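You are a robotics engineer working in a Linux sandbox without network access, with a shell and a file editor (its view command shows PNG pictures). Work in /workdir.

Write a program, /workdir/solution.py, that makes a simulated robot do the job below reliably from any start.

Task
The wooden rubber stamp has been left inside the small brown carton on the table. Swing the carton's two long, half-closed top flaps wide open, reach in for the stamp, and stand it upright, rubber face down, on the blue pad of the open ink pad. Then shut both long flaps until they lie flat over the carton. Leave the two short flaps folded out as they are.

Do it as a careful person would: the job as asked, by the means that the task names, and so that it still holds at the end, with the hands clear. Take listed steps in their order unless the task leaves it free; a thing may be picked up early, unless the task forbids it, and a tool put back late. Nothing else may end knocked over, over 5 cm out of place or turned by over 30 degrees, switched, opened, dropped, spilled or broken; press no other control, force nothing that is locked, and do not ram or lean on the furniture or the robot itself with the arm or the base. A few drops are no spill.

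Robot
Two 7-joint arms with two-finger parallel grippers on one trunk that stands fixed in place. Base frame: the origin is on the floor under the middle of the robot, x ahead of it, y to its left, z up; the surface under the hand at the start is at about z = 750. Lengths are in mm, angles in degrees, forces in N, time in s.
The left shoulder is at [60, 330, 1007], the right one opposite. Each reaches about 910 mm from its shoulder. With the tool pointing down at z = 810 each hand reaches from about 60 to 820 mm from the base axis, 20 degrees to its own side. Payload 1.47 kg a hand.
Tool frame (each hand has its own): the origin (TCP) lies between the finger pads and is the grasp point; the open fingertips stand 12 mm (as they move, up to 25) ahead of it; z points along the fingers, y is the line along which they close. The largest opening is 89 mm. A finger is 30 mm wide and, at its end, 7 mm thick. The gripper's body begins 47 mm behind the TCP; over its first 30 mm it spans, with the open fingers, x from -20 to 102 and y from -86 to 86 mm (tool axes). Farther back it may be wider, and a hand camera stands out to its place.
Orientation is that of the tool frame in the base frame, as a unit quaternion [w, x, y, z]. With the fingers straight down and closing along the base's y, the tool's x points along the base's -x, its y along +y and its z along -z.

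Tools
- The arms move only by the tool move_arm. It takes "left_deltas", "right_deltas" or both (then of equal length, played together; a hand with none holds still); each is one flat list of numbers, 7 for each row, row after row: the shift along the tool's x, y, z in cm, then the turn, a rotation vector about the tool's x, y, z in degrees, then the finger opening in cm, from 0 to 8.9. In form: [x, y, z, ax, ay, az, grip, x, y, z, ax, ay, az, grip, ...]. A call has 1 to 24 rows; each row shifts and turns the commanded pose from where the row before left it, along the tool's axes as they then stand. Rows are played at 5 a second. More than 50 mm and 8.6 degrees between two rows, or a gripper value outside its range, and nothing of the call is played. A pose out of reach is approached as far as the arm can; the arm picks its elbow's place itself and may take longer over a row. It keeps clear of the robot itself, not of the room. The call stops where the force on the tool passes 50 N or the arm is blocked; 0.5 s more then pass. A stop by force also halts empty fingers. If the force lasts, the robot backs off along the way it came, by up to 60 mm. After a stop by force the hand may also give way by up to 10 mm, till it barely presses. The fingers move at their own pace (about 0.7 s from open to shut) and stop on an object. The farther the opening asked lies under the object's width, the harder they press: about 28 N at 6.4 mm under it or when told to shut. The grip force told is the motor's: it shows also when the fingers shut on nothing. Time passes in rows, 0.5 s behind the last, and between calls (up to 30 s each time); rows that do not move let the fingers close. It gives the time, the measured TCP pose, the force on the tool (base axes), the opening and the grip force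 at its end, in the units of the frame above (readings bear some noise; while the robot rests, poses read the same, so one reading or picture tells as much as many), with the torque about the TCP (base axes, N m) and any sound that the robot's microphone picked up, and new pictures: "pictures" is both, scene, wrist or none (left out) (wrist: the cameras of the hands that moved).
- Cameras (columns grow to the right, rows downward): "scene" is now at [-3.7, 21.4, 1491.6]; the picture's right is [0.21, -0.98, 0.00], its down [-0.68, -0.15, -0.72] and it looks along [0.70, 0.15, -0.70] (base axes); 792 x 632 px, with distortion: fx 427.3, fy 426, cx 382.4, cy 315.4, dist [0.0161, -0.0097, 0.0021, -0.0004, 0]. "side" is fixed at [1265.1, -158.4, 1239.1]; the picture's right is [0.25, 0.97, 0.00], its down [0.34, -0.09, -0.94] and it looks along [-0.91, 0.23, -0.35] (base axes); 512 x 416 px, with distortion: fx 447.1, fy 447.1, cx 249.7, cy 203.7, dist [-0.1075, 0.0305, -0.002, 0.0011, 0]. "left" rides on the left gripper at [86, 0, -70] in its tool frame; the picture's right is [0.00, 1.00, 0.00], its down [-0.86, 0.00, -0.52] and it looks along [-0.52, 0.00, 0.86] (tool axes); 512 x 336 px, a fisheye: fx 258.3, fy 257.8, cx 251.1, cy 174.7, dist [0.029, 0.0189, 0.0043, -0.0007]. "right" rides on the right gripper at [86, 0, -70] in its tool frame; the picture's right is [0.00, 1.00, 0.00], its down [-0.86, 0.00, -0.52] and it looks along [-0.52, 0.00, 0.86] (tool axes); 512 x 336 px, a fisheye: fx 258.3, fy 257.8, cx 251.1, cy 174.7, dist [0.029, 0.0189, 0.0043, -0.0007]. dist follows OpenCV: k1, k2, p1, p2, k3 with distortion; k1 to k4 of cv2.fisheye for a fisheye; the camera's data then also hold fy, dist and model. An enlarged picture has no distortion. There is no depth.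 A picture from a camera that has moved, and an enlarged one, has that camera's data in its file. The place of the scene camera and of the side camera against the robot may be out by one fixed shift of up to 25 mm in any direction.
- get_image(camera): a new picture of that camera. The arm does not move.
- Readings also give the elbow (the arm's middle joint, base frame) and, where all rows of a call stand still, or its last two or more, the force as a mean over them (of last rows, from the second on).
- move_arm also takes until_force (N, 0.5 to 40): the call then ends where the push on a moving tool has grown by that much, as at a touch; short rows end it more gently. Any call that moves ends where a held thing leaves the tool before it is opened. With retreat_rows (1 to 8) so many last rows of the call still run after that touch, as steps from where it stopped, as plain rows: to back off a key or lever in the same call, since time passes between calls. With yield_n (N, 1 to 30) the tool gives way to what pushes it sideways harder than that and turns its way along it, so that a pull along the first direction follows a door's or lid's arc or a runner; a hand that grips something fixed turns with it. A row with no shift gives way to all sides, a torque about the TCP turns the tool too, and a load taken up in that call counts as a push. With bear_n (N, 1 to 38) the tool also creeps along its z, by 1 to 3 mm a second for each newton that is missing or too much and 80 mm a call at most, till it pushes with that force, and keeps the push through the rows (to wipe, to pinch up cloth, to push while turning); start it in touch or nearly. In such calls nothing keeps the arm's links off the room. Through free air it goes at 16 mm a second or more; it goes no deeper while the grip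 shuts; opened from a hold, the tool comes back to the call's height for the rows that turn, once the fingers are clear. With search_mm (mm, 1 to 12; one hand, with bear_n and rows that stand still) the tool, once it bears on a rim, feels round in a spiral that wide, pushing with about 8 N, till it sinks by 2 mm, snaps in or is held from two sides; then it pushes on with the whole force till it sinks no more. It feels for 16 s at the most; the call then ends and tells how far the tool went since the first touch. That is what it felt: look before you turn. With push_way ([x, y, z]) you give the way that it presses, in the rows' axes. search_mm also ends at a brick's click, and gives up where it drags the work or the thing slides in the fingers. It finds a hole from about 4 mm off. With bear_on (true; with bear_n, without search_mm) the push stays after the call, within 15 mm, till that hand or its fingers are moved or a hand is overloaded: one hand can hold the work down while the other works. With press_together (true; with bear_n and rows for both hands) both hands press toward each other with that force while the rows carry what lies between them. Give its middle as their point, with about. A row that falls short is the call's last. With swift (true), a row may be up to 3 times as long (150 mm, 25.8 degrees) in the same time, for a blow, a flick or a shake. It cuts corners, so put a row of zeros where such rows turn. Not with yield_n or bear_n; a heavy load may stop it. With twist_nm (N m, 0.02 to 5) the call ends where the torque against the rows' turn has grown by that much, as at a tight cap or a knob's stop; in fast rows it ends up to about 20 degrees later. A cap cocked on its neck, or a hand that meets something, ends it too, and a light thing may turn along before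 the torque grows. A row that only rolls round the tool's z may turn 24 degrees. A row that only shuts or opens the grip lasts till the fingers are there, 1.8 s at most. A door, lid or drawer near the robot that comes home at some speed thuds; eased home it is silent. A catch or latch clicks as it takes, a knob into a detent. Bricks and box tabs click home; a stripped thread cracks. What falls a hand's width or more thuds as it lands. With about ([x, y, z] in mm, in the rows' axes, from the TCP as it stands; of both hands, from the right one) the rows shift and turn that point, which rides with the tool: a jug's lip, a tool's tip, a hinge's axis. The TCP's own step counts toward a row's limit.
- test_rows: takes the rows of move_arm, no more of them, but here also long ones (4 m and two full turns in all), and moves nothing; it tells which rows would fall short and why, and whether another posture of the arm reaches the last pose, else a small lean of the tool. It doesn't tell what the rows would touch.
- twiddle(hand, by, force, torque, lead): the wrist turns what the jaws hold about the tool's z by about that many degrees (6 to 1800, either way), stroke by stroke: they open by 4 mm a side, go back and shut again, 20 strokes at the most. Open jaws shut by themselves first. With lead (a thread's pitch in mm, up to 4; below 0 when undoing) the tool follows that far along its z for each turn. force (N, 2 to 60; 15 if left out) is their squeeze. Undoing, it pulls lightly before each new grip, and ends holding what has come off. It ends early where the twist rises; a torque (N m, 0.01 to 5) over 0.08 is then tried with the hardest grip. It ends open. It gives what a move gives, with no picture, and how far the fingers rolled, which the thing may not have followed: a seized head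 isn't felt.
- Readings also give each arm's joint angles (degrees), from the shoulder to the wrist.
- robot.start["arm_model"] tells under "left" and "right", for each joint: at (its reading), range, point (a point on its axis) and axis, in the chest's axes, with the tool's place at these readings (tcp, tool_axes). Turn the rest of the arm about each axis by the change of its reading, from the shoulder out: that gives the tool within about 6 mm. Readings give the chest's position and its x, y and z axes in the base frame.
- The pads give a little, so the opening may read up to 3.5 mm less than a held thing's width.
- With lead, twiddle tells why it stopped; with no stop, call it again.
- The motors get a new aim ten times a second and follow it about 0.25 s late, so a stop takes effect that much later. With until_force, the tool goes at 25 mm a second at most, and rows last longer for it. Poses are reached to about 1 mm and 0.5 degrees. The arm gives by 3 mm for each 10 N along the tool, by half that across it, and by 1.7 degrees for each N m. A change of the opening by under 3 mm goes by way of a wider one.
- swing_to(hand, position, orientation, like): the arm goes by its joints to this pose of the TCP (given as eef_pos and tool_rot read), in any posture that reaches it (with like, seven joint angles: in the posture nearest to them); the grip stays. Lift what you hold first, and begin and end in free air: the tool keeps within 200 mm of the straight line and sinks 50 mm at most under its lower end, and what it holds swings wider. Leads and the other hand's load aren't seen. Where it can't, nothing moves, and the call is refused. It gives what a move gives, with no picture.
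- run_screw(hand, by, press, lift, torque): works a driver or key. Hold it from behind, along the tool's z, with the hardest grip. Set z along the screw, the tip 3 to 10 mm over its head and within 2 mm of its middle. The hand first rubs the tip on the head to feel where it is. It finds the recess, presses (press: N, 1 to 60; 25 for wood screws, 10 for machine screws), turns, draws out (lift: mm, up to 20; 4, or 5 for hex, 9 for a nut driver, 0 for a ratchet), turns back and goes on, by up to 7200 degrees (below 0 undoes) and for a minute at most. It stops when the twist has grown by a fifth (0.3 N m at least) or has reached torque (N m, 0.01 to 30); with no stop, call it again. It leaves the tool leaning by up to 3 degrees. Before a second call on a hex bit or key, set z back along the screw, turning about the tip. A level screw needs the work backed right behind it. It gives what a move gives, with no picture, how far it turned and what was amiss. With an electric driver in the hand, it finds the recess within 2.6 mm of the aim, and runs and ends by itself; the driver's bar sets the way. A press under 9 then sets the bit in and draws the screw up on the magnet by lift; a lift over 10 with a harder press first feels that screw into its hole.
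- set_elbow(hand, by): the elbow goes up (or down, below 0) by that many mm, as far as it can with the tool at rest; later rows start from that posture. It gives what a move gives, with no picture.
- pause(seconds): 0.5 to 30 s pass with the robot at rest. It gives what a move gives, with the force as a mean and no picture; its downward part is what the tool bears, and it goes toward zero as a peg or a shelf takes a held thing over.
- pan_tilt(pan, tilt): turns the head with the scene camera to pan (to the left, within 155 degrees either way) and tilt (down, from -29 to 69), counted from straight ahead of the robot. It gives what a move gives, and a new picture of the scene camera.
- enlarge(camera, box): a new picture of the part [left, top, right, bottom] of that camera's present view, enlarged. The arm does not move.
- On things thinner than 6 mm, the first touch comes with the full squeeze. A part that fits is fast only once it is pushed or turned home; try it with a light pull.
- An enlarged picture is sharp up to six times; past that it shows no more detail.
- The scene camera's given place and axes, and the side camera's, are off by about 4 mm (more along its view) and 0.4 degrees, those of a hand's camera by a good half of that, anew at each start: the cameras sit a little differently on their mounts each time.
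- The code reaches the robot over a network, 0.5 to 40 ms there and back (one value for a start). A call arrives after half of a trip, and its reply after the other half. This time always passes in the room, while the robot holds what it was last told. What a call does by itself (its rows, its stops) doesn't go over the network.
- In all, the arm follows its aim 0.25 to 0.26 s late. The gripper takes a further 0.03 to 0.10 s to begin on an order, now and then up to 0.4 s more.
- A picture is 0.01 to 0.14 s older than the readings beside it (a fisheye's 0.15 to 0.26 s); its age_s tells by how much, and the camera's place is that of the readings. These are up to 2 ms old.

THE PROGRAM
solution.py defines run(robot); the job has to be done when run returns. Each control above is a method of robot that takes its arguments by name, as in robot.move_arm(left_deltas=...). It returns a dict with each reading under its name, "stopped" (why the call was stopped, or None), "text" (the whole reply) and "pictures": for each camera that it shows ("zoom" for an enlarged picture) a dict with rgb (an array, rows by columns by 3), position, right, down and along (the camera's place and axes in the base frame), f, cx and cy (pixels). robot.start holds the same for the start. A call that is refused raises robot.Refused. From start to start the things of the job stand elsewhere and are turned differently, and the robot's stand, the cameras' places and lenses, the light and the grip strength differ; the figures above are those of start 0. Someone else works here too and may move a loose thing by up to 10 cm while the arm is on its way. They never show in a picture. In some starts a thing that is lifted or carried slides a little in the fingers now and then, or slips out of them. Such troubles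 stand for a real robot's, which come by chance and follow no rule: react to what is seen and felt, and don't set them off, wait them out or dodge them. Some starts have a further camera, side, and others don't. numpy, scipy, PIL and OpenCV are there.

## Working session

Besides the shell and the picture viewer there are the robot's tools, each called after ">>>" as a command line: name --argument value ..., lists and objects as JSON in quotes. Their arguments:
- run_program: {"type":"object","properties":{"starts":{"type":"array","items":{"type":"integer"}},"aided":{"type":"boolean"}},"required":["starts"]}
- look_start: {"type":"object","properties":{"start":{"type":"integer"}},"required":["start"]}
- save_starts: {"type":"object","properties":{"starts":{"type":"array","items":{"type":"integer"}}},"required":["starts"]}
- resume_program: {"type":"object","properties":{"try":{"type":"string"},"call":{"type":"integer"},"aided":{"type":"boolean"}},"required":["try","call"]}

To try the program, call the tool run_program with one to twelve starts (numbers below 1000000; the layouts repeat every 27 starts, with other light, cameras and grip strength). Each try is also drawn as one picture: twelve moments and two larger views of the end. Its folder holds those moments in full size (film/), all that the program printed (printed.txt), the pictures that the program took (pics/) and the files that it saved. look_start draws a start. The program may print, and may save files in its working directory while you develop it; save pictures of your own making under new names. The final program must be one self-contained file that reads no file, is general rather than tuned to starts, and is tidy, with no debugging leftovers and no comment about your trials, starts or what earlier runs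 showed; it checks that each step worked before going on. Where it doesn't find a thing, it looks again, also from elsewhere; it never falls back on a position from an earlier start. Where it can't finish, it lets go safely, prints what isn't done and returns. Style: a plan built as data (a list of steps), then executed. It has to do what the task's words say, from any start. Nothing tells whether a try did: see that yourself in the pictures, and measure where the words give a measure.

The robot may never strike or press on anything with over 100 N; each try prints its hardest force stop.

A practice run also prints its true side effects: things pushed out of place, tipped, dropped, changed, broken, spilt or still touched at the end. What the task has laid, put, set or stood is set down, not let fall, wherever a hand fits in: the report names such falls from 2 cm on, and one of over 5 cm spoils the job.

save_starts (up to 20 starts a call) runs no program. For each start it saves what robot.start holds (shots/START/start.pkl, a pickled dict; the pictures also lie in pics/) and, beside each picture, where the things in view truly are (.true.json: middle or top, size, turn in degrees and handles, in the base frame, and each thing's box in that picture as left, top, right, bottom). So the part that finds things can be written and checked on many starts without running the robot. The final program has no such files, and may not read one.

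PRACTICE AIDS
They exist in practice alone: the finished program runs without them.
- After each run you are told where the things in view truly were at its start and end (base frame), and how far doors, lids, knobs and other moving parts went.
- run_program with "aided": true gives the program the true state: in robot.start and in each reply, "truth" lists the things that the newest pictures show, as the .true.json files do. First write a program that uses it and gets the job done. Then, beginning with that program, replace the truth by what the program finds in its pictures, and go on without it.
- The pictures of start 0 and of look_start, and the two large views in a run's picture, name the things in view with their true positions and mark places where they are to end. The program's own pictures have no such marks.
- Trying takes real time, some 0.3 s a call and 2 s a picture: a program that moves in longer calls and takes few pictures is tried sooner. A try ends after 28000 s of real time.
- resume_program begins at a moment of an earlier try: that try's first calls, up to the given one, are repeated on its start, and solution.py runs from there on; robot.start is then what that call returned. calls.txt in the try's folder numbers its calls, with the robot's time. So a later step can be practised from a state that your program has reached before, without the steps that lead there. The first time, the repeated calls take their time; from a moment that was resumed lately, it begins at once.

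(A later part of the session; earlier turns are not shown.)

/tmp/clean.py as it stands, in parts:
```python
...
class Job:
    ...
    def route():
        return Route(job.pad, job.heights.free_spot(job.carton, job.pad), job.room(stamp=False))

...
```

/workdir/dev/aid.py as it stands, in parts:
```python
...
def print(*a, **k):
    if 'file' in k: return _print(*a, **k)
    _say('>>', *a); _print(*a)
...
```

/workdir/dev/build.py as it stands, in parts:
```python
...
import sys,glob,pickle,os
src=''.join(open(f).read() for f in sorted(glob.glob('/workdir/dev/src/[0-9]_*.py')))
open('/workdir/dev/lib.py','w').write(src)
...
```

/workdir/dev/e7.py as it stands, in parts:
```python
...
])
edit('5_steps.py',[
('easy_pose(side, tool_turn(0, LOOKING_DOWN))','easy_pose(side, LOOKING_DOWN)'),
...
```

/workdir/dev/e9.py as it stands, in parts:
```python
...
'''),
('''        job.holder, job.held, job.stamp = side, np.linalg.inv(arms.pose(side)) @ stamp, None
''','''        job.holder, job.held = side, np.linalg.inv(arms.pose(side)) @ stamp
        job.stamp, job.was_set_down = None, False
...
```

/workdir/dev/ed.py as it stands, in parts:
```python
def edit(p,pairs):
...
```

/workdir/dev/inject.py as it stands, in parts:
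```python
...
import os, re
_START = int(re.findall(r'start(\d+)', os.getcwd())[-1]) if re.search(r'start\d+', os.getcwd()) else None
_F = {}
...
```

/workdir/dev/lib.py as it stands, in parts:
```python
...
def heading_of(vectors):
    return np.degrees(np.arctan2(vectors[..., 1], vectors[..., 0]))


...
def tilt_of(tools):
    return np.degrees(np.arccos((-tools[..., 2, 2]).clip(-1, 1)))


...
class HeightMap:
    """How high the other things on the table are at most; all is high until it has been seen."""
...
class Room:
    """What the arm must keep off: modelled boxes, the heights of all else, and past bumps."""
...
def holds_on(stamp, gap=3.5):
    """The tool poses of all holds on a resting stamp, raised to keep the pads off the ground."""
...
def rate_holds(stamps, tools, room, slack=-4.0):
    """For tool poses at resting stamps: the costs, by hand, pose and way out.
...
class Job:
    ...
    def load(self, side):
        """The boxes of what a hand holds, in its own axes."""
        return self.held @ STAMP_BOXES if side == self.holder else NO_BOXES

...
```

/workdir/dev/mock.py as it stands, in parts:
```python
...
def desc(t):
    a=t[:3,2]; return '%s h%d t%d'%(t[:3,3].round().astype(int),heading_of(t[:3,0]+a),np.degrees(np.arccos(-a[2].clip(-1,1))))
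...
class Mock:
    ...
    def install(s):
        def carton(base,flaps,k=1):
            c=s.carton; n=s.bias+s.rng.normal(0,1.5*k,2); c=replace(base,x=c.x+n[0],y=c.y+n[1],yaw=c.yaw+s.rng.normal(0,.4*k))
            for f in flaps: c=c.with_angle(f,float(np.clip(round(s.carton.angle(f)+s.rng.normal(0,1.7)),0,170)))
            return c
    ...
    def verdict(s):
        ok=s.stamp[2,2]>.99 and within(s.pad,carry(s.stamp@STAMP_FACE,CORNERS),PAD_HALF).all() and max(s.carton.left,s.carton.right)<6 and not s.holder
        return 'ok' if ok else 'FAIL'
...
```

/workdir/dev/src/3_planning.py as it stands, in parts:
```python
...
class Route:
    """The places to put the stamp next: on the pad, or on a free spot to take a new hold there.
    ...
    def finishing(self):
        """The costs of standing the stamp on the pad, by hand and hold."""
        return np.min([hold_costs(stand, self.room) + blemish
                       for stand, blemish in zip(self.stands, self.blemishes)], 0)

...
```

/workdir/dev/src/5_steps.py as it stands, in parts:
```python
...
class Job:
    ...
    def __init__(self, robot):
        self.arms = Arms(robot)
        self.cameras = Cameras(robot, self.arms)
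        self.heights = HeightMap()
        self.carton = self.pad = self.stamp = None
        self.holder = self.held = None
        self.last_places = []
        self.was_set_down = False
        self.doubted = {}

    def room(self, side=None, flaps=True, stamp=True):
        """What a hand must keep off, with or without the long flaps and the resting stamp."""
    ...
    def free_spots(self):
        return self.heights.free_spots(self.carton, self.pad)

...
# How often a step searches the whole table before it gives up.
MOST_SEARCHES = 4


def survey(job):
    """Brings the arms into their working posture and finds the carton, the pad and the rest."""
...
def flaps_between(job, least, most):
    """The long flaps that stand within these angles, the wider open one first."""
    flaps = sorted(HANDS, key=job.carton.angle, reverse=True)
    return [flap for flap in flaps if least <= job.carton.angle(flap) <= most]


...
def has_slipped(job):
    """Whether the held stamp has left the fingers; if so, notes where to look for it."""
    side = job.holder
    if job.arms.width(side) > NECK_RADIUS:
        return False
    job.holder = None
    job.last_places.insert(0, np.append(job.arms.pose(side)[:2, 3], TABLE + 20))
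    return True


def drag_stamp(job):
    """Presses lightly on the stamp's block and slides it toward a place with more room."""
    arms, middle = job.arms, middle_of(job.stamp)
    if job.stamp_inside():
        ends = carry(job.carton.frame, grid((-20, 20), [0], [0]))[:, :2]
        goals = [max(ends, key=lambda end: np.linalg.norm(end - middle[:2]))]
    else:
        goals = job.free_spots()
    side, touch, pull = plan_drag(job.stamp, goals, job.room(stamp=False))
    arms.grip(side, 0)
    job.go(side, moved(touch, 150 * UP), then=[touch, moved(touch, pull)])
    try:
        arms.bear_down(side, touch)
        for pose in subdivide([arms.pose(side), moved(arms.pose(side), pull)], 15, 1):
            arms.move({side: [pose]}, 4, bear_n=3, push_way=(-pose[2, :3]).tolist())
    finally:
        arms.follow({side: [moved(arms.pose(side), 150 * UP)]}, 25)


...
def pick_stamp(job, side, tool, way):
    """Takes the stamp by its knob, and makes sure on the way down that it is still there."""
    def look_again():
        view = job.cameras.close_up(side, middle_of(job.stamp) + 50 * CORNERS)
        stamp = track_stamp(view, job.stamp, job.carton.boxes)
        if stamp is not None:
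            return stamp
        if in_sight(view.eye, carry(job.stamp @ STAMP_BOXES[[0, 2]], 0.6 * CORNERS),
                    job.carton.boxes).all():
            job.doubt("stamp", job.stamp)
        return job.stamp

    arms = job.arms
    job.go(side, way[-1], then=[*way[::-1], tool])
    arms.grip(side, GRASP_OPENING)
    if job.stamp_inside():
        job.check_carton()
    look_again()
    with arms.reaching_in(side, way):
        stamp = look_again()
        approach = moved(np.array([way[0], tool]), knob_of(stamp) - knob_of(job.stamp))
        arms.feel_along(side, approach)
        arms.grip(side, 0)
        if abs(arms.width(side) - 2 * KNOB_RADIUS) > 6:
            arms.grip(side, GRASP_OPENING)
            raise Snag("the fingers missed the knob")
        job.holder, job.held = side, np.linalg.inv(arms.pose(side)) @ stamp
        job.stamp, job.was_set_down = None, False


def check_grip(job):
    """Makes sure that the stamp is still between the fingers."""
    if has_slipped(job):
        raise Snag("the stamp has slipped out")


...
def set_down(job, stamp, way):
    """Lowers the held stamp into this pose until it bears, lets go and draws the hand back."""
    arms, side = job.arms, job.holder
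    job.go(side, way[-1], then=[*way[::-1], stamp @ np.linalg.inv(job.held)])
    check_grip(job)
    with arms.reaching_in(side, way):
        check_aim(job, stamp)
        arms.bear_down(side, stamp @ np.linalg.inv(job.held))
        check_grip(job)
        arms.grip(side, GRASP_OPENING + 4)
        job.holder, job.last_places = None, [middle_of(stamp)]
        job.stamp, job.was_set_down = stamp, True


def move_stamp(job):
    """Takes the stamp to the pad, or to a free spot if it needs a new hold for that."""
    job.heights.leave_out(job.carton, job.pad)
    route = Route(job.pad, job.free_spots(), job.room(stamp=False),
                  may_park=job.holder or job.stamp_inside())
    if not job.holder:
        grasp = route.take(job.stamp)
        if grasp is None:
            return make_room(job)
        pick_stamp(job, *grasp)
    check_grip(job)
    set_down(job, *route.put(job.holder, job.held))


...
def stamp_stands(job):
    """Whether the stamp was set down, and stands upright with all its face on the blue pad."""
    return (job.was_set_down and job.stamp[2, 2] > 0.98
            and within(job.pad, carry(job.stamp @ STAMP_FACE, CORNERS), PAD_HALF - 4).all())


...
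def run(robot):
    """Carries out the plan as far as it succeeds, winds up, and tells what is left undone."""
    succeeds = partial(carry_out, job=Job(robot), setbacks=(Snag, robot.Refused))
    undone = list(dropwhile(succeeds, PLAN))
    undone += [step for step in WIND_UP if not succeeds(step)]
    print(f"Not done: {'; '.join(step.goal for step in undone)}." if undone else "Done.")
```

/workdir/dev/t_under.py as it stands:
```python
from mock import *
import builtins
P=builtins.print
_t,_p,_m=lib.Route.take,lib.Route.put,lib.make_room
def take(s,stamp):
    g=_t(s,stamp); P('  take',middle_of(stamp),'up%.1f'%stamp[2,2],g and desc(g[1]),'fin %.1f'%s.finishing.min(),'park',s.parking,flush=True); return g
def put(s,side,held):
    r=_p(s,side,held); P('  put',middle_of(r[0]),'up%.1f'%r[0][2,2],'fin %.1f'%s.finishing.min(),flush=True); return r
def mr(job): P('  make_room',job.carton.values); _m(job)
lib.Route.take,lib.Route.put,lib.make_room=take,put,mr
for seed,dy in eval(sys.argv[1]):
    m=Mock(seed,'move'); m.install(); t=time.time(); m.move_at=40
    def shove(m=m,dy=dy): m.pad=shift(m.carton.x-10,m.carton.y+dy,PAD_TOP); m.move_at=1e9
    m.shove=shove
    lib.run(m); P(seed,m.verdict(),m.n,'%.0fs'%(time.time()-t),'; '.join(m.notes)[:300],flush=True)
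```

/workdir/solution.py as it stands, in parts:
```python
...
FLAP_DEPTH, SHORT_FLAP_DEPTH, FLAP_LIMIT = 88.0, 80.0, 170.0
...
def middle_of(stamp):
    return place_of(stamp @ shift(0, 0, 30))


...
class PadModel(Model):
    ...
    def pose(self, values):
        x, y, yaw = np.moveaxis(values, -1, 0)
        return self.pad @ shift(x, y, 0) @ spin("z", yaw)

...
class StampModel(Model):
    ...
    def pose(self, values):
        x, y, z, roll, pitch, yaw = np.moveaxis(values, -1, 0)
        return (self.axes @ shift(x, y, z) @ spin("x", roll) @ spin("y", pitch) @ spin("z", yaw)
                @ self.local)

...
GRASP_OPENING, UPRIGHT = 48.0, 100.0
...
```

```bash
cd /workdir; export OMP_NUM_THREADS=1 OPENBLAS_NUM_THREADS=1; cat > /tmp/e.py <<'E'
import sys; sys.path.insert(0,'/workdir/dev')
from ed import edit
edit('5_steps.py',[('        self.was_set_down = False\n','        self.set_downs = 0\n'),
('''MOST_SEARCHES = 4
''','''MOST_SEARCHES = 4
# How often in a row the stamp is set down for a new hold before the flaps have to make way.
MOST_REGRIPS = 3
'''),
('''    job.holder = None
    job.last_places.insert(''','''    job.holder, job.set_downs = None, 0
    job.last_places.insert('''),
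('''        job.holder, job.held = side, np.linalg.inv(arms.pose(side)) @ stamp
        job.stamp, job.was_set_down = None, False
''','''        job.holder, job.held, job.stamp = side, np.linalg.inv(arms.pose(side)) @ stamp, None
'''),
('''        job.holder, job.last_places = None, [middle_of(stamp)]
        job.stamp, job.was_set_down = stamp, True
''','''        job.holder, job.stamp, job.last_places = None, stamp, [middle_of(stamp)]
        job.set_downs += 1
'''),
('''        grasp = route.take(job.stamp)
''','''        cramped = job.set_downs >= MOST_REGRIPS and flaps_between(job, UPRIGHT, FLAP_LIMIT)
        grasp = None if cramped else route.take(job.stamp)
'''),
('return (job.was_set_down and job.stamp[2, 2] > 0.98','return (not job.holder and job.set_downs > 0 and job.stamp[2, 2] > 0.98')])
E
python3 /tmp/e.py; python3 dev/build.py; awk 'length>100' solution.py; grep -n was_set_down solution.py dev/*.py | grep -v lib_old; timeout 500 python3 dev/t_under.py "[(4,135),(0,128)]" | cut -c1-150
```

```text
1939 lines
dev/e11.py:5:('''        self.was_set_down = False
dev/e11.py:7:''','''        self.was_set_down = False
dev/e9.py:5:        self.was_set_down = False
dev/e9.py:9:        job.stamp, job.was_set_down = None, False
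dev/e9.py:13:        job.stamp, job.was_set_down = stamp, True
dev/e9.py:18:    return (job.was_set_down and job.stamp[2, 2] > 0.98
  take [648.3 -90.4 784. ] up1.0 [645 -90 815] h0 t29 fin 0.0 park 60.0
  put [622.4 215.9 794. ] up1.0 fin 0.0
  put [520. 190. 780.] up1.0 fin 9.1
  take [520.8 189.3 780. ] up1.0 [516 186 808] h34 t70 fin 9.1 park inf
  put [520. 190. 780.] up1.0 fin 9.1
  take [519.8 190.5 780. ] up1.0 [515 187 808] h34 t70 fin 9.1 park inf
  put [520. 190. 780.] up1.0 fin 9.1
  make_room [649.9 -89.   -0.3 169.  169. ]
  take [521.1 191.2 780. ] up1.0 [518 189 811] h44 t40 fin 1.2 park inf
  put [639.4  43.5 794. ] up1.0 fin 1.2
  put [638.2  45.3 794. ] up1.0 fin 1.1
4 ok 251 79s 75:the ink pad isn't seen where it was; 188:the ink pad isn't seen where it was
  take [650.7 -89.3 784. ] up1.0 [648 -89 815] h0 t29 fin 0.2 park 60.0
  put [663.  354.3 794. ] up1.0 fin 0.2
  put [580. 220. 780.] up1.0 fin 8.2
  take [581.2 219.1 780. ] up1.0 [577 216 808] h34 t70 fin 8.7 park inf
  put [580. 220. 780.] up1.0 fin 8.7
  take [577.7 219.2 780. ] up1.0 [573 216 808] h34 t70 fin 8.3 park inf
  put [580. 220. 780.] up1.0 fin 8.3
  make_room [648.3 -88.    0.5 168.  166. ]
  take [579.2 218.  780. ] up1.0 [576 215 811] h44 t40 fin 1.8 park inf
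  put [640.8  38.9 794. ] up1.0 fin 1.8
  put [640.7  37.1 794. ] up1.0 fin 2.1
0 ok 268 77s 75:the ink pad isn't seen where it was; 208:the ink pad isn't seen where it was
```

```bash
cd /workdir; export OMP_NUM_THREADS=1 OPENBLAS_NUM_THREADS=1; timeout 570 python3 dev/mock.py slip 0 27 2>&1 | sed 's/stopped[^;]*left the tool[^;]*/slip/g; s/the stamp has slipped out/slip/g' | cut -c1-150 | tail -30
```

```text
slip 0 L0 ok 209 30s (68 drop in); 69:slip
slip 1 L1 ok 279 43s (71 drop out); 72:slip; (204 drop out); 206:slip
slip 2 L2 ok 256 98s (69 drop in); 70:slip; 101:the left forearm has no room there
slip 3 L3 ok 160 7s 
slip 4 L4 FAIL 391 104s (69 drop in); 70:slip; 391:stand the stamp on the ink pad; shut both long flaps; leave the stamp standing on the ink pad.
slip 5 L5 ok 157 8s 
slip 6 L6 ok 245 40s (67 drop in); 68:slip; (94 drop in); 97:slip
slip 7 L7 FAIL 349 156s (69 drop in); 70:slip; (92 drop out); 94:slip; 349:stand the stamp on the ink pad; shut both long flaps; leave the stamp stand
slip 8 L8 ok 153 6s 
slip 9 L9 ok 215 23s (70 drop out); 72:slip; (144 drop out); 145:slip
slip 10 L10 ok 152 6s 
```

```bash
cd /workdir; export OMP_NUM_THREADS=1 OPENBLAS_NUM_THREADS=1; cat > dev/t_trace.py <<'E'
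from mock import *
import builtins
P=builtins.print
_t,_p,_m,_d=lib.Route.take,lib.Route.put,lib.make_room,lib.plan_drag
CASES=[]
def take(s,stamp):
    g=_t(s,stamp); P('  take',middle_of(stamp),stamp[:3,2],g and (g[0],desc(g[1])),'fin %.1f'%s.finishing.min(),flush=True)
    CASES.append((stamp,s.stands[0],s.spots,s.room.boxes,s.room.heights.tops)); pickle.dump(CASES,open('/workdir/dev/cases%s.pkl'%sys.argv[2],'wb'))
    if len(CASES)>int(sys.argv[3]): sys.exit()
    return g
def put(s,side,held):
    r=_p(s,side,held); P('  put',middle_of(r[0]),r[0][:3,2],flush=True); return r
def mr(job): P('  make_room',job.carton.values); _m(job)
def dr(*a):
    r=_d(*a); P('  drag',r[0],desc(r[1]),r[2]); return r
lib.Route.take,lib.Route.put,lib.make_room,lib.plan_drag=take,put,mr,dr
m=Mock(int(sys.argv[2]),sys.argv[1]); m.install(); t=time.time()
lib.run(m); P(m.verdict(),m.n,'%.0fs'%(time.time()-t),'; '.join(m.notes)[:300],flush=True)
E
timeout 280 python3 dev/t_trace.py slip 4 4 | cut -c1-150; timeout 280 python3 dev/t_trace.py slip 7 6 | cut -c1-150
```

```text
  take [648.3 -90.4 784. ] [0. 0. 1.] (1, '[645 -90 815] h0 t29') fin 0.0
  take [ 657.3 -108.7  779. ] [-0.2  0.9 -0.4] None fin 0.0
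  make_room [649.9 -89.   -0.3 169.  169. ]
  drag -1 [ 660 -116  840] h50 t10 [-28.5  26.4   0. ]
  take [627.8 -80.8 779. ] [-0.2  0.9 -0.4] None fin 0.0
  make_room [650.9 -90.8   0.1 169.  169. ]
  drag -1 [639 -82 841] h6 t14 [42.6 -7.3  0. ]
  take [670.8 -88.2 779. ] [-0.2  0.9 -0.4] None fin 0.0
  make_room [647.7 -92.2   0.8 167.  165. ]
  drag -1 [680 -88 842] h38 t14 [-44.3   2.3   0. ]
  take [627.3 -85.  779. ] [-0.2  0.9 -0.4] None fin 0.0
  take [650.2 -90.6 784. ] [0. 0. 1.] (1, '[647 -91 815] h0 t29') fin 0.1
  take [661.7 -93.6 769.3] [-0.9 -0.4  0. ] (-1, '[ 637 -104  785] h31 t11') fin 0.1
  put [390.  -20.  765.3] [-1.  0.  0.]
  take [403.5 -28.9 765.3] [0.9 0.4 0. ] None fin 0.1
  make_room [649.5 -90.2  -0.2 166.  167. ]
  take [403.  -27.7 765.3] [0.9 0.4 0. ] None fin 0.0
  make_room [653.9 -91.7  -0.2  68.   68. ]
  drag 1 [390 -34 806] h-56 t19 [-1.6 13.2  0. ]
  take [400.4 -15.5 765.3] [0.9 0.4 0. ] None fin 0.0
  make_room [650.6 -92.1   0.1  66.   69. ]
  drag 1 [392 -19 806] h-56 t19 [-3.7 -1.2  0. ]
  take [398.6 -15.2 765.3] [0.9 0.4 0. ] None fin 0.1
  make_room [647.9 -89.4  -0.3  69.   68. ]
  drag 1 [390 -19 806] h-56 t19 [-1.9 -1.5  0. ]
  take [395.1 -16.9 765.3] [0.9 0.4 0. ] None fin 0.1
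```

```bash
cd /workdir; export OMP_NUM_THREADS=1 OPENBLAS_NUM_THREADS=1; cat dev/src_039/[0-9]_*.py > dev/lib_old.py; cat > dev/t_cases.py <<'E'
import sys,pickle; sys.path.insert(0,'/workdir/dev')
import lib,lib_old
from lib import *
np.set_printoptions(precision=1,suppress=True,linewidth=200)
def desc(t):
    a=t[:3,2]; return 'h%d t%d%s'%(heading_of(t[:3,0]+a),tilt_of(t),'' if t[2,0]>=0 else 'b')
for f,ks in (('4',(1,2,3)),('7',(2,4))):
    C=pickle.load(open(f'dev/cases{f}.pkl','rb'))
    for k in ks:
        stamp,pad,spots,boxes,tops=C[k]
        for L in (lib_old,lib):
            hm=L.HeightMap(); hm.tops=tops; room=L.Room(boxes,hm)
            r=L.Route(pad,spots,room) if L is lib_old else L.Route(pad,spots,room,f=='4')
            tools=L.holds_on(stamp); p=L.rate_holds(stamp,tools,room,slack=6)
            g=r.take(stamp)
            print(f,k,L.__name__,'n',np.isfinite(p).sum((1,2)),'min %.1f'%p.min(),g and (g[0],desc(g[1])),[desc(t) for t in tools[np.isfinite(p).any((0,2))][:5]],spots if L is lib else '',flush=True)
E
timeout 500 python3 dev/t_cases.py
```

```text
4 1 lib_old n [0 0] min inf None [] 
4 1 lib n [0 0] min inf None [] [array([600., 420.]), array([390., -20.]), array([ 540., -420.])]
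4 2 lib_old n [0 0] min inf None [] 
4 2 lib n [0 0] min inf None [] [array([600., 420.]), array([390., -20.]), array([ 540., -420.])]
4 3 lib_old n [0 0] min inf None [] 
4 3 lib n [0 0] min inf None [] [array([600., 420.]), array([390., -20.]), array([ 540., -420.])]
7 2 lib_old n [0 0] min inf None [] 
7 2 lib n [0 0] min inf None [] [array([590., 280.]), array([390., -20.]), array([ 560., -400.])]
7 4 lib_old n [0 0] min inf None [] 
7 4 lib n [0 0] min inf None [] [array([590., 280.]), array([390., -20.]), array([ 550., -410.])]
```

```bash
cd /workdir; export OMP_NUM_THREADS=1 OPENBLAS_NUM_THREADS=1; cat > /tmp/e.py <<'E'
import sys; sys.path.insert(0,'/workdir/dev')
from ed import edit
edit('5_steps.py',[('        goals = job.free_spots()\n','        goals = [spot for spot in job.free_spots() if np.linalg.norm(spot - middle[:2]) > 30]\n')])
E
python3 /tmp/e.py; python3 dev/build.py; awk 'length>100' solution.py; python3 -m pyflakes solution.py 2>&1 | head; python3 -c "import solution"; grep -n -i -E "truth|debug|open\(|pickle|start [0-9]" solution.py; cp -r dev/src dev/src_045; md5sum solution.py; python3 - <<'E'
import random,glob,re
used={int(re.findall(r'start(\d+)',f)[0]) for f in glob.glob('/workdir/runs/*start*')}|{int(f.split('/')[-1]) for f in glob.glob('/workdir/shots/*') if f.split('/')[-1].isdigit()}
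random.seed(20261222); L=list(range(27)); random.shuffle(L); out=[]
for l in L:
    while True:
        s=random.randrange(100,37000)*27+l
        if s not in used: break
    out.append(s)
open('/workdir/dev/final_starts2.txt','w').write(repr(out)); print(out,L)
E
```

```text
1939 lines
python3.13: No module named pyflakes
e31bac4d787dd5943669d173f5861ece  solution.py
[210997, 279893, 845307, 566231, 476747, 189081, 133024, 55594, 9686, 65671, 22798, 893562, 196758, 214663, 145146, 990338, 907500, 835500, 755221, 406205, 678803, 357506, 746818, 979954, 80030, 123666, 60603] [19, 11, 18, 14, 8, 0, 22, 1, 20, 7, 10, 24, 9, 13, 21, 5, 3, 12, 4, 17, 23, 26, 25, 16, 2, 6, 15]
```

>>> run_program --starts '[210997,279893,845307,566231,476747,189081,133024]'

```text
start 210997: the program ran to its end; ended at 229 s after 157 calls; force stops 0; side effects: none; picture: runs/045_start210997/film.png
truly, at the start (base frame, mm): small carton front flap middle [650.0, -199.0, 911.0], turned to 42.0 degrees (shut 0.0, open 170.0); small carton back flap middle [650.0, -81.0, 911.0], turned to 42.0 degrees (shut 0.0, open 170.0); rubber stamp middle [650.0, -140.0, 790.0], turned -90.0 degrees; ink pad top [601.0, 321.0, 764.0], turned -151.0 degrees; small carton left flap middle [485.0, -140.0, 880.0], turned to 170.0 degrees (shut 0.0, open 170.0); wire nippers middle [420.0, 185.0, 754.0], turned -94.0 degrees; blue nipper grip middle [453.0, 180.0, 754.0], turned to 22.0 degrees (shut 22.0, open 0.0); top blue notebook cover middle [456.0, 413.0, 912.0], turned to -0.0 degrees (shut 0.0, open 178.0); notebook middle [456.0, 411.0, 909.0], turned -86.0 degrees; notebook middle [453.0, 407.0, 903.0], turned -87.0 degrees; notebook middle [448.0, 405.0, 896.0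], turned -86.0 degrees; notebook middle [451.0, 400.0, 890.0], turned -86.0 degrees; notebook middle [451.0, 398.0, 883.0], turned -85.0 degrees; notebook middle [452.0, 395.0, 877.0], turned -85.0 degrees; notebook middle [453.0, 394.0, 870.0], turned -86.0 degrees; notebook middle [450.0, 390.0, 864.0], turned -86.0 degrees
truly, at the end (base frame, mm): small carton front flap middle [650.0, -185.0, 882.0], turned to -0.0 degrees (shut 0.0, open 170.0); small carton back flap middle [650.0, -93.0, 882.0], turned to -0.0 degrees (shut 0.0, open 170.0); rubber stamp middle [606.0, 321.0, 800.0], turned 29.0 degrees; ink pad top [601.0, 321.0, 764.0], turned -152.0 degrees; top blue notebook cover middle [456.0, 413.0, 912.0], turned to -0.0 degrees (shut 0.0, open 178.0); notebook middle [456.0, 411.0, 909.0], turned -86.0 degrees; notebook middle [453.0, 407.0, 903.0], turned -87.0 degrees; notebook middle [448.0, 405.0, 896.0], turned -86.0 degrees; notebook middle [451.0, 400.0, 890.0], turned -86.0 degrees; notebook middle [451.0, 398.0, 883.0], turned -85.0 degrees; notebook middle [452.0, 395.0, 877.0], turned -85.0 degrees; notebook middle [453.0, 394.0, 870.0], turned -86.0 degrees; notebook middle [450.0, 390.0, 864.0], turned -86.0 degrees; notebook middle [453.0, 389.0, 857.0], turned -85.0 degrees; notebook middle [450.0, 384.0, 851.0], turned -85.0 degrees; notebook middle [451.0, 384.0, 844.0], turned -86.0 degrees
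truly, parts that move: small carton front flap turns from 0 (shut) to 170 (open) degrees: 42 at the start, -0 to 165.5 on the way, -0 at the end; small carton back flap turns from 0 (shut) to 170 (open) degrees: 42 at the start, -0 to 166.4 on the way, -0 at the end; small carton left flap turns from 0 (shut) to 170 (open) degrees: 170 at the start, 170 to 170 on the way, 170 at the end; blue nipper grip turns from 22 (shut) to 0 (open) degrees: 22 at the start, 22 to 22 on the way, 22 at the end; top blue notebook cover turns from 0 (shut) to 178 (open) degrees: -0 at the start, -0 to -0 on the way, -0 at the end; small carton right flap turns from 0 (shut) to 170 (open) degrees: 170 at the start, 170 to 170 on the way, 170 at the end; red nipper grip turns from 22 (shut) to 0 (open) degrees: 22 at the start, 22 to 22 on the way, 22 at the end; top pink notebook cover turns from 0 (shut) to 178 (open) degrees: -0 at the start, -0 to -0 on the way, -0 at the end
Done.

start 279893: the program ran to its end; ended at 224 s after 157 calls; force stops 0; side effects: none; picture: runs/045_start279893/film.png
truly, at the start (base frame, mm): small carton front flap middle [600.0, -149.0, 911.0], turned to 42.0 degrees (shut 0.0, open 170.0); small carton back flap middle [600.0, -31.0, 911.0], turned to 42.0 degrees (shut 0.0, open 170.0); rubber stamp middle [600.0, -90.0, 790.0], turned -90.0 degrees; ink pad top [637.0, 339.0, 764.0], turned 57.0 degrees; small carton left flap middle [435.0, -90.0, 880.0], turned to 170.0 degrees (shut 0.0, open 170.0); wire nippers middle [370.0, 235.0, 754.0], turned -94.0 degrees; blue nipper grip middle [404.0, 230.0, 754.0], turned to 22.0 degrees (shut 22.0, open 0.0); top blue notebook cover middle [406.0, 463.0, 912.0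], turned to -0.0 degrees (shut 0.0, open 178.0); notebook middle [406.0, 461.0, 909.0], turned -86.0 degrees; notebook middle [403.0, 457.0, 903.0], turned -87.0 degrees; notebook middle [401.0, 450.0, 890.0], turned -86.0 degrees; notebook middle [398.0, 455.0, 896.0], turned -86.0 degrees; notebook middle [401.0, 448.0, 883.0], turned -85.0 degrees; notebook middle [402.0, 445.0, 877.0], turned -85.0 degrees; notebook middle [403.0, 444.0, 870.0], turned -86.0 degrees; notebook middle [401.0, 440.0, 864.0], turned -86.0 degrees
truly, at the end (base frame, mm): small carton front flap middle [600.0, -137.0, 882.0], turned to -0.0 degrees (shut 0.0, open 170.0); small carton back flap middle [601.0, -45.0, 882.0], turned to -0.0 degrees (shut 0.0, open 170.0); rubber stamp middle [638.0, 337.0, 800.0], turned -122.0 degrees; ink pad top [638.0, 339.0, 764.0], turned 57.0 degrees; notebook middle [674.0, 573.0, 948.0], turned -93.0 degrees; top purple notebook cover middle [674.0, 575.0, 951.0], turned to -0.0 degrees (shut 0.0, open 178.0); top blue notebook cover middle [406.0, 463.0, 912.0], turned to -0.0 degrees (shut 0.0, open 178.0); notebook middle [406.0, 461.0, 909.0], turned -86.0 degrees; notebook middle [675.0, 574.0, 935.0], turned -91.0 degrees; notebook middle [403.0, 457.0, 903.0], turned -87.0 degrees; notebook middle [674.0, 583.0, 942.0], turned 87.0 degrees; notebook middle [677.0, 573.0, 922.0], turned -93.0 degrees; small carton left flap middle [436.0, -90.0, 880.0], turned to 170.0 degrees (shut 0.0, open 170.0); notebook middle [401.0, 450.0, 890.0], turned -86.0 degrees; notebook middle [398.0, 455.0, 896.0], turned -86.0 degrees; notebook middle [673.0, 570.0, 909.0], turned -91.0 degrees
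truly, parts that move: small carton front flap turns from 0 (shut) to 170 (open) degrees: 42 at the start, -0 to 166.9 on the way, -0 at the end; small carton back flap turns from 0 (shut) to 170 (open) degrees: 42 at the start, -0 to 165.6 on the way, -0 at the end; small carton left flap turns from 0 (shut) to 170 (open) degrees: 170 at the start, 170 to 170 on the way, 170 at the end; blue nipper grip turns from 22 (shut) to 0 (open) degrees: 22 at the start, 22 to 22 on the way, 22 at the end; top blue notebook cover turns from 0 (shut) to 178 (open) degrees: -0 at the start, -0 to -0 on the way, -0 at the end; small carton right flap turns from 0 (shut) to 170 (open) degrees: 170 at the start, 170 to 170 on the way, 170 at the end; red nipper grip turns from 22 (shut) to 0 (open) degrees: 22 at the start, 22 to 22 on the way, 22 at the end; top pink notebook cover turns from 0 (shut) to 178 (open) degrees: -0 at the start, -0 to -0 on the way, -0 at the end
Done.

start 845307: the program ran to its end; ended at 227 s after 162 calls; force stops 0; side effects: none; picture: runs/045_start845307/film.png
truly, at the start (base frame, mm): small carton front flap middle [600.0, -199.0, 911.0], turned to 42.0 degrees (shut 0.0, open 170.0); small carton back flap middle [600.0, -81.0, 911.0], turned to 42.0 degrees (shut 0.0, open 170.0); rubber stamp middle [600.0, -140.0, 790.0], turned -90.0 degrees; ink pad top [475.0, 106.0, 764.0], turned -122.0 degrees; small carton left flap middle [435.0, -140.0, 880.0], turned to 170.0 degrees (shut 0.0, open 170.0); small carton middle [600.0, -140.0, 815.0], turned 0.0 degrees; top blue notebook cover middle [406.0, 413.0, 912.0], turned to -0.0 degrees (shut 0.0, open 178.0); notebook middle [406.0, 411.0, 909.0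], turned -86.0 degrees; notebook middle [403.0, 407.0, 903.0], turned -87.0 degrees; notebook middle [398.0, 405.0, 896.0], turned -86.0 degrees; notebook middle [401.0, 400.0, 890.0], turned -86.0 degrees; notebook middle [401.0, 398.0, 883.0], turned -85.0 degrees; notebook middle [402.0, 395.0, 877.0], turned -85.0 degrees; notebook middle [403.0, 394.0, 870.0], turned -86.0 degrees; notebook middle [401.0, 390.0, 864.0], turned -86.0 degrees; wire nippers middle [370.0, 185.0, 754.0], turned -94.0 degrees
truly, at the end (base frame, mm): small carton front flap middle [600.0, -185.0, 882.0], turned to -0.0 degrees (shut 0.0, open 170.0); small carton back flap middle [600.0, -93.0, 882.0], turned to -0.0 degrees (shut 0.0, open 170.0); rubber stamp middle [479.0, 107.0, 800.0], turned -121.0 degrees; ink pad top [476.0, 107.0, 764.0], turned -122.0 degrees; small carton left flap middle [435.0, -139.0, 880.0], turned to 170.0 degrees (shut 0.0, open 170.0); ink pad middle [507.0, 88.0, 758.0], turned -122.0 degrees; blue nipper grip middle [404.0, 180.0, 754.0], turned to 22.0 degrees (shut 22.0, open 0.0); wire nippers middle [370.0, 185.0, 754.0], turned -94.0 degrees; notebook middle [406.0, 411.0, 909.0], turned -86.0 degrees; notebook middle [403.0, 407.0, 903.0], turned -87.0 degrees; notebook middle [401.0, 400.0, 890.0], turned -86.0 degrees; top blue notebook cover middle [406.0, 413.0, 912.0], turned to -0.0 degrees (shut 0.0, open 178.0); notebook middle [401.0, 398.0, 883.0], turned -85.0 degrees; notebook middle [402.0, 395.0, 877.0], turned -85.0 degrees; notebook middle [398.0, 405.0, 896.0], turned -86.0 degrees; small carton middle [600.0, -139.0, 815.0], turned 0.0 degrees
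truly, parts that move: small carton front flap turns from 0 (shut) to 170 (open) degrees: 42 at the start, -0 to 165.8 on the way, -0 at the end; small carton back flap turns from 0 (shut) to 170 (open) degrees: 42 at the start, -0 to 166.5 on the way, -0 at the end; small carton left flap turns from 0 (shut) to 170 (open) degrees: 170 at the start, 170 to 170 on the way, 170 at the end; top blue notebook cover turns from 0 (shut) to 178 (open) degrees: -0 at the start, -0 to -0 on the way, -0 at the end; small carton right flap turns from 0 (shut) to 170 (open) degrees: 170 at the start, 170 to 170 on the way, 170 at the end; red nipper grip turns from 22 (shut) to 0 (open) degrees: 22 at the start, 22 to 22 on the way, 22 at the end; blue nipper grip turns from 22 (shut) to 0 (open) degrees: 22 at the start, 22 to 22 on the way, 22 at the end; top pink notebook cover turns from 0 (shut) to 178 (open) degrees: -0 at the start, -0 to -0 on the way, -0 at the end
Done.

start 566231: the program ran to its end; ended at 218 s after 153 calls; force stops 0; side effects: none; picture: runs/045_start566231/film.png
truly, at the start (base frame, mm): small carton front flap middle [650.0, -149.0, 911.0], turned to 42.0 degrees (shut 0.0, open 170.0); small carton back flap middle [650.0, -31.0, 911.0], turned to 42.0 degrees (shut 0.0, open 170.0); rubber stamp middle [650.0, -90.0, 790.0], turned -90.0 degrees; ink pad top [576.0, 207.0, 764.0], turned -23.0 degrees; small carton left flap middle [485.0, -90.0, 880.0], turned to 170.0 degrees (shut 0.0, open 170.0)
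truly, at the end (base frame, mm): small carton front flap middle [650.0, -135.0, 882.0], turned to -0.0 degrees (shut 0.0, open 170.0); small carton back flap middle [650.0, -43.0, 882.0], turned to -0.0 degrees (shut 0.0, open 170.0); rubber stamp middle [587.0, 202.0, 800.0], turned -20.0 degrees; ink pad top [576.0, 206.0, 764.0], turned -23.0 degrees; small carton left flap middle [485.0, -89.0, 880.0], turned to 170.0 degrees (shut 0.0, open 170.0); ink pad middle [590.0, 240.0, 758.0], turned -23.0 degrees; notebook middle [456.0, 461.0, 909.0], turned -86.0 degrees; top blue notebook cover middle [456.0, 463.0, 912.0], turned to -0.0 degrees (shut 0.0, open 178.0); notebook middle [453.0, 457.0, 903.0], turned -87.0 degrees; notebook middle [451.0, 450.0, 890.0], turned -86.0 degrees; notebook middle [448.0, 455.0, 896.0], turned -86.0 degrees; notebook middle [451.0, 448.0, 883.0], turned -85.0 degrees; blue nipper grip middle [453.0, 230.0, 754.0], turned to 22.0 degrees (shut 22.0, open 0.0); notebook middle [452.0, 445.0, 877.0], turned -85.0 degrees; notebook middle [453.0, 444.0, 870.0], turned -86.0 degrees; notebook middle [450.0, 440.0, 864.0], turned -86.0 degrees
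truly, parts that move: small carton front flap turns from 0 (shut) to 170 (open) degrees: 42 at the start, -0 to 166.1 on the way, -0 at the end; small carton back flap turns from 0 (shut) to 170 (open) degrees: 42 at the start, -0 to 165.5 on the way, -0 at the end; small carton left flap turns from 0 (shut) to 170 (open) degrees: 170 at the start, 170 to 170 on the way, 170 at the end; top blue notebook cover turns from 0 (shut) to 178 (open) degrees: -0 at the start, -0 to -0 on the way, -0 at the end; small carton right flap turns from 0 (shut) to 170 (open) degrees: 170 at the start, 170 to 170 on the way, 170 at the end; blue nipper grip turns from 22 (shut) to 0 (open) degrees: 22 at the start, 22 to 22 on the way, 22 at the end; red nipper grip turns from 22 (shut) to 0 (open) degrees: 22 at the start, 22 to 22 on the way, 22 at the end; top pink notebook cover turns from 0 (shut) to 178 (open) degrees: -0 at the start, -0 to -0 on the way, -0 at the end
Done.

start 476747: the program ran to its end; ended at 219 s after 154 calls; force stops 0; side effects: none; picture: runs/045_start476747/film.png
truly, at the start (base frame, mm): small carton front flap middle [650.0, -149.0, 911.0], turned to 42.0 degrees (shut 0.0, open 170.0); small carton back flap middle [650.0, -31.0, 911.0], turned to 42.0 degrees (shut 0.0, open 170.0); rubber stamp middle [650.0, -90.0, 790.0], turned -90.0 degrees; ink pad top [708.0, 381.0, 764.0], turned 90.0 degrees; small carton left flap middle [485.0, -90.0, 880.0], turned to 170.0 degrees (shut 0.0, open 170.0); wire nippers middle [420.0, 235.0, 754.0], turned -94.0 degrees; blue nipper grip middle [453.0, 230.0, 754.0], turned to 22.0 degrees (shut 22.0, open 0.0); top blue notebook cover middle [456.0, 463.0, 912.0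], turned to -0.0 degrees (shut 0.0, open 178.0); notebook middle [456.0, 461.0, 909.0], turned -86.0 degrees; notebook middle [453.0, 457.0, 903.0], turned -87.0 degrees; notebook middle [448.0, 455.0, 896.0], turned -86.0 degrees; notebook middle [451.0, 450.0, 890.0], turned -86.0 degrees; notebook middle [451.0, 448.0, 883.0], turned -85.0 degrees; notebook middle [452.0, 445.0, 877.0], turned -85.0 degrees; notebook middle [453.0, 444.0, 870.0], turned -86.0 degrees; notebook middle [450.0, 440.0, 864.0], turned -86.0 degrees
truly, at the end (base frame, mm): small carton front flap middle [650.0, -137.0, 882.0], turned to -0.0 degrees (shut 0.0, open 170.0); small carton back flap middle [650.0, -45.0, 882.0], turned to -0.0 degrees (shut 0.0, open 170.0); rubber stamp middle [708.0, 380.0, 800.0], turned -91.0 degrees; ink pad top [708.0, 381.0, 764.0], turned 90.0 degrees; notebook middle [724.0, 573.0, 948.0], turned -93.0 degrees; top purple notebook cover middle [724.0, 575.0, 951.0], turned to -0.0 degrees (shut 0.0, open 178.0); notebook middle [725.0, 574.0, 935.0], turned -91.0 degrees; notebook middle [724.0, 583.0, 942.0], turned 87.0 degrees; notebook middle [727.0, 573.0, 922.0], turned -93.0 degrees; notebook middle [723.0, 570.0, 909.0], turned -91.0 degrees; notebook middle [724.0, 583.0, 928.0], turned 88.0 degrees; notebook middle [722.0, 583.0, 915.0], turned 88.0 degrees; notebook middle [725.0, 570.0, 896.0], turned -90.0 degrees; notebook middle [722.0, 582.0, 902.0], turned 90.0 degrees; notebook middle [725.0, 568.0, 883.0], turned -92.0 degrees; notebook middle [723.0, 581.0, 889.0], turned 88.0 degrees
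truly, parts that move: small carton front flap turns from 0 (shut) to 170 (open) degrees: 42 at the start, -0 to 165.9 on the way, -0 at the end; small carton back flap turns from 0 (shut) to 170 (open) degrees: 42 at the start, -0 to 165.5 on the way, -0 at the end; small carton left flap turns from 0 (shut) to 170 (open) degrees: 170 at the start, 170 to 170 on the way, 170 at the end; blue nipper grip turns from 22 (shut) to 0 (open) degrees: 22 at the start, 22 to 22 on the way, 22 at the end; top blue notebook cover turns from 0 (shut) to 178 (open) degrees: -0 at the start, -0 to -0 on the way, -0 at the end; small carton right flap turns from 0 (shut) to 170 (open) degrees: 170 at the start, 170 to 170 on the way, 170 at the end; red nipper grip turns from 22 (shut) to 0 (open) degrees: 22 at the start, 22 to 22 on the way, 22 at the end; top pink notebook cover turns from 0 (shut) to 178 (open) degrees: -0 at the start, -0 to -0 on the way, -0 at the end
Done.

start 189081: the program ran to its end; ended at 228 s after 157 calls; force stops 0; side effects: none; picture: runs/045_start189081/film.png
truly, at the start (base frame, mm): small carton front flap middle [650.0, -149.0, 911.0], turned to 42.0 degrees (shut 0.0, open 170.0); small carton back flap middle [650.0, -31.0, 911.0], turned to 42.0 degrees (shut 0.0, open 170.0); rubber stamp middle [650.0, -90.0, 790.0], turned -90.0 degrees; ink pad top [663.0, 356.0, 764.0], turned 11.0 degrees; small carton left flap middle [485.0, -90.0, 880.0], turned to 170.0 degrees (shut 0.0, open 170.0); wire nippers middle [420.0, 235.0, 754.0], turned -94.0 degrees; blue nipper grip middle [454.0, 230.0, 754.0], turned to 22.0 degrees (shut 22.0, open 0.0); top blue notebook cover middle [456.0, 463.0, 912.0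], turned to -0.0 degrees (shut 0.0, open 178.0); notebook middle [456.0, 461.0, 909.0], turned -86.0 degrees; notebook middle [453.0, 457.0, 903.0], turned -87.0 degrees; notebook middle [448.0, 455.0, 896.0], turned -86.0 degrees; notebook middle [451.0, 450.0, 890.0], turned -86.0 degrees; notebook middle [451.0, 448.0, 883.0], turned -85.0 degrees; notebook middle [452.0, 445.0, 877.0], turned -85.0 degrees; notebook middle [453.0, 444.0, 870.0], turned -86.0 degrees; notebook middle [451.0, 440.0, 864.0], turned -86.0 degrees
truly, at the end (base frame, mm): small carton front flap middle [651.0, -136.0, 882.0], turned to -0.0 degrees (shut 0.0, open 170.0); small carton back flap middle [650.0, -44.0, 882.0], turned to -0.0 degrees (shut 0.0, open 170.0); rubber stamp middle [662.0, 358.0, 800.0], turned -168.0 degrees; ink pad top [664.0, 356.0, 764.0], turned 11.0 degrees; top blue notebook cover middle [456.0, 463.0, 912.0], turned to -0.0 degrees (shut 0.0, open 178.0); notebook middle [456.0, 461.0, 909.0], turned -86.0 degrees; notebook middle [453.0, 457.0, 903.0], turned -87.0 degrees; notebook middle [448.0, 455.0, 896.0], turned -86.0 degrees; notebook middle [451.0, 450.0, 890.0], turned -86.0 degrees; notebook middle [451.0, 448.0, 883.0], turned -85.0 degrees; notebook middle [724.0, 573.0, 948.0], turned -93.0 degrees; top purple notebook cover middle [724.0, 575.0, 951.0], turned to -0.0 degrees (shut 0.0, open 178.0); notebook middle [452.0, 445.0, 877.0], turned -85.0 degrees; notebook middle [453.0, 444.0, 870.0], turned -86.0 degrees; notebook middle [725.0, 574.0, 935.0], turned -91.0 degrees; notebook middle [451.0, 440.0, 864.0], turned -86.0 degrees
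truly, parts that move: small carton front flap turns from 0 (shut) to 170 (open) degrees: 42 at the start, -0 to 165.7 on the way, -0 at the end; small carton back flap turns from 0 (shut) to 170 (open) degrees: 42 at the start, -0 to 166.5 on the way, -0 at the end; small carton left flap turns from 0 (shut) to 170 (open) degrees: 170 at the start, 170 to 170 on the way, 170 at the end; blue nipper grip turns from 22 (shut) to 0 (open) degrees: 22 at the start, 22 to 22 on the way, 22 at the end; top blue notebook cover turns from 0 (shut) to 178 (open) degrees: -0 at the start, -0 to -0 on the way, -0 at the end; small carton right flap turns from 0 (shut) to 170 (open) degrees: 170 at the start, 170 to 170 on the way, 170 at the end; red nipper grip turns from 22 (shut) to 0 (open) degrees: 22 at the start, 22 to 22 on the way, 22 at the end; top pink notebook cover turns from 0 (shut) to 178 (open) degrees: -0 at the start, -0 to -0 on the way, -0 at the end
Done.

start 133024: the program ran to its end; ended at 218 s after 155 calls; force stops 0; side effects: none; picture: runs/045_start133024/film.png
truly, at the start (base frame, mm): small carton front flap middle [600.0, -149.0, 911.0], turned to 42.0 degrees (shut 0.0, open 170.0); small carton back flap middle [600.0, -31.0, 911.0], turned to 42.0 degrees (shut 0.0, open 170.0); rubber stamp middle [600.0, -90.0, 790.0], turned -90.0 degrees; ink pad top [556.0, 187.0, 764.0], turned 178.0 degrees; small carton left flap middle [435.0, -90.0, 880.0], turned to 170.0 degrees (shut 0.0, open 170.0)
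truly, at the end (base frame, mm): small carton front flap middle [601.0, -135.0, 882.0], turned to -0.0 degrees (shut 0.0, open 170.0); small carton back flap middle [601.0, -43.0, 882.0], turned to -0.0 degrees (shut 0.0, open 170.0); rubber stamp middle [555.0, 186.0, 800.0], turned -2.0 degrees; ink pad top [556.0, 187.0, 764.0], turned 179.0 degrees; small carton left flap middle [436.0, -89.0, 880.0], turned to 170.0 degrees (shut 0.0, open 170.0); ink pad middle [555.0, 151.0, 758.0], turned 179.0 degrees; blue nipper grip middle [404.0, 230.0, 754.0], turned to 22.0 degrees (shut 22.0, open 0.0); notebook middle [406.0, 461.0, 909.0], turned -86.0 degrees; top blue notebook cover middle [406.0, 463.0, 912.0], turned to -0.0 degrees (shut 0.0, open 178.0); notebook middle [403.0, 457.0, 903.0], turned -87.0 degrees; notebook middle [401.0, 450.0, 890.0], turned -86.0 degrees; notebook middle [398.0, 455.0, 896.0], turned -86.0 degrees; notebook middle [401.0, 448.0, 883.0], turned -85.0 degrees; notebook middle [402.0, 445.0, 877.0], turned -85.0 degrees; notebook middle [403.0, 444.0, 870.0], turned -86.0 degrees; notebook middle [401.0, 440.0, 864.0], turned -86.0 degrees
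truly, parts that move: small carton front flap turns from 0 (shut) to 170 (open) degrees: 42 at the start, -0 to 166.4 on the way, -0 at the end; small carton back flap turns from 0 (shut) to 170 (open) degrees: 42 at the start, -0 to 166.2 on the way, -0 at the end; small carton left flap turns from 0 (shut) to 170 (open) degrees: 170 at the start, 170 to 170 on the way, 170 at the end; top blue notebook cover turns from 0 (shut) to 178 (open) degrees: -0 at the start, -0 to -0 on the way, -0 at the end; small carton right flap turns from 0 (shut) to 170 (open) degrees: 170 at the start, 170 to 170 on the way, 170 at the end; red nipper grip turns from 22 (shut) to 0 (open) degrees: 22 at the start, 22 to 22 on the way, 22 at the end; blue nipper grip turns from 22 (shut) to 0 (open) degrees: 22 at the start, 22 to 22 on the way, 22 at the end; top pink notebook cover turns from 0 (shut) to 178 (open) degrees: -0 at the start, -0 to -0 on the way, -0 at the end
Done.
```

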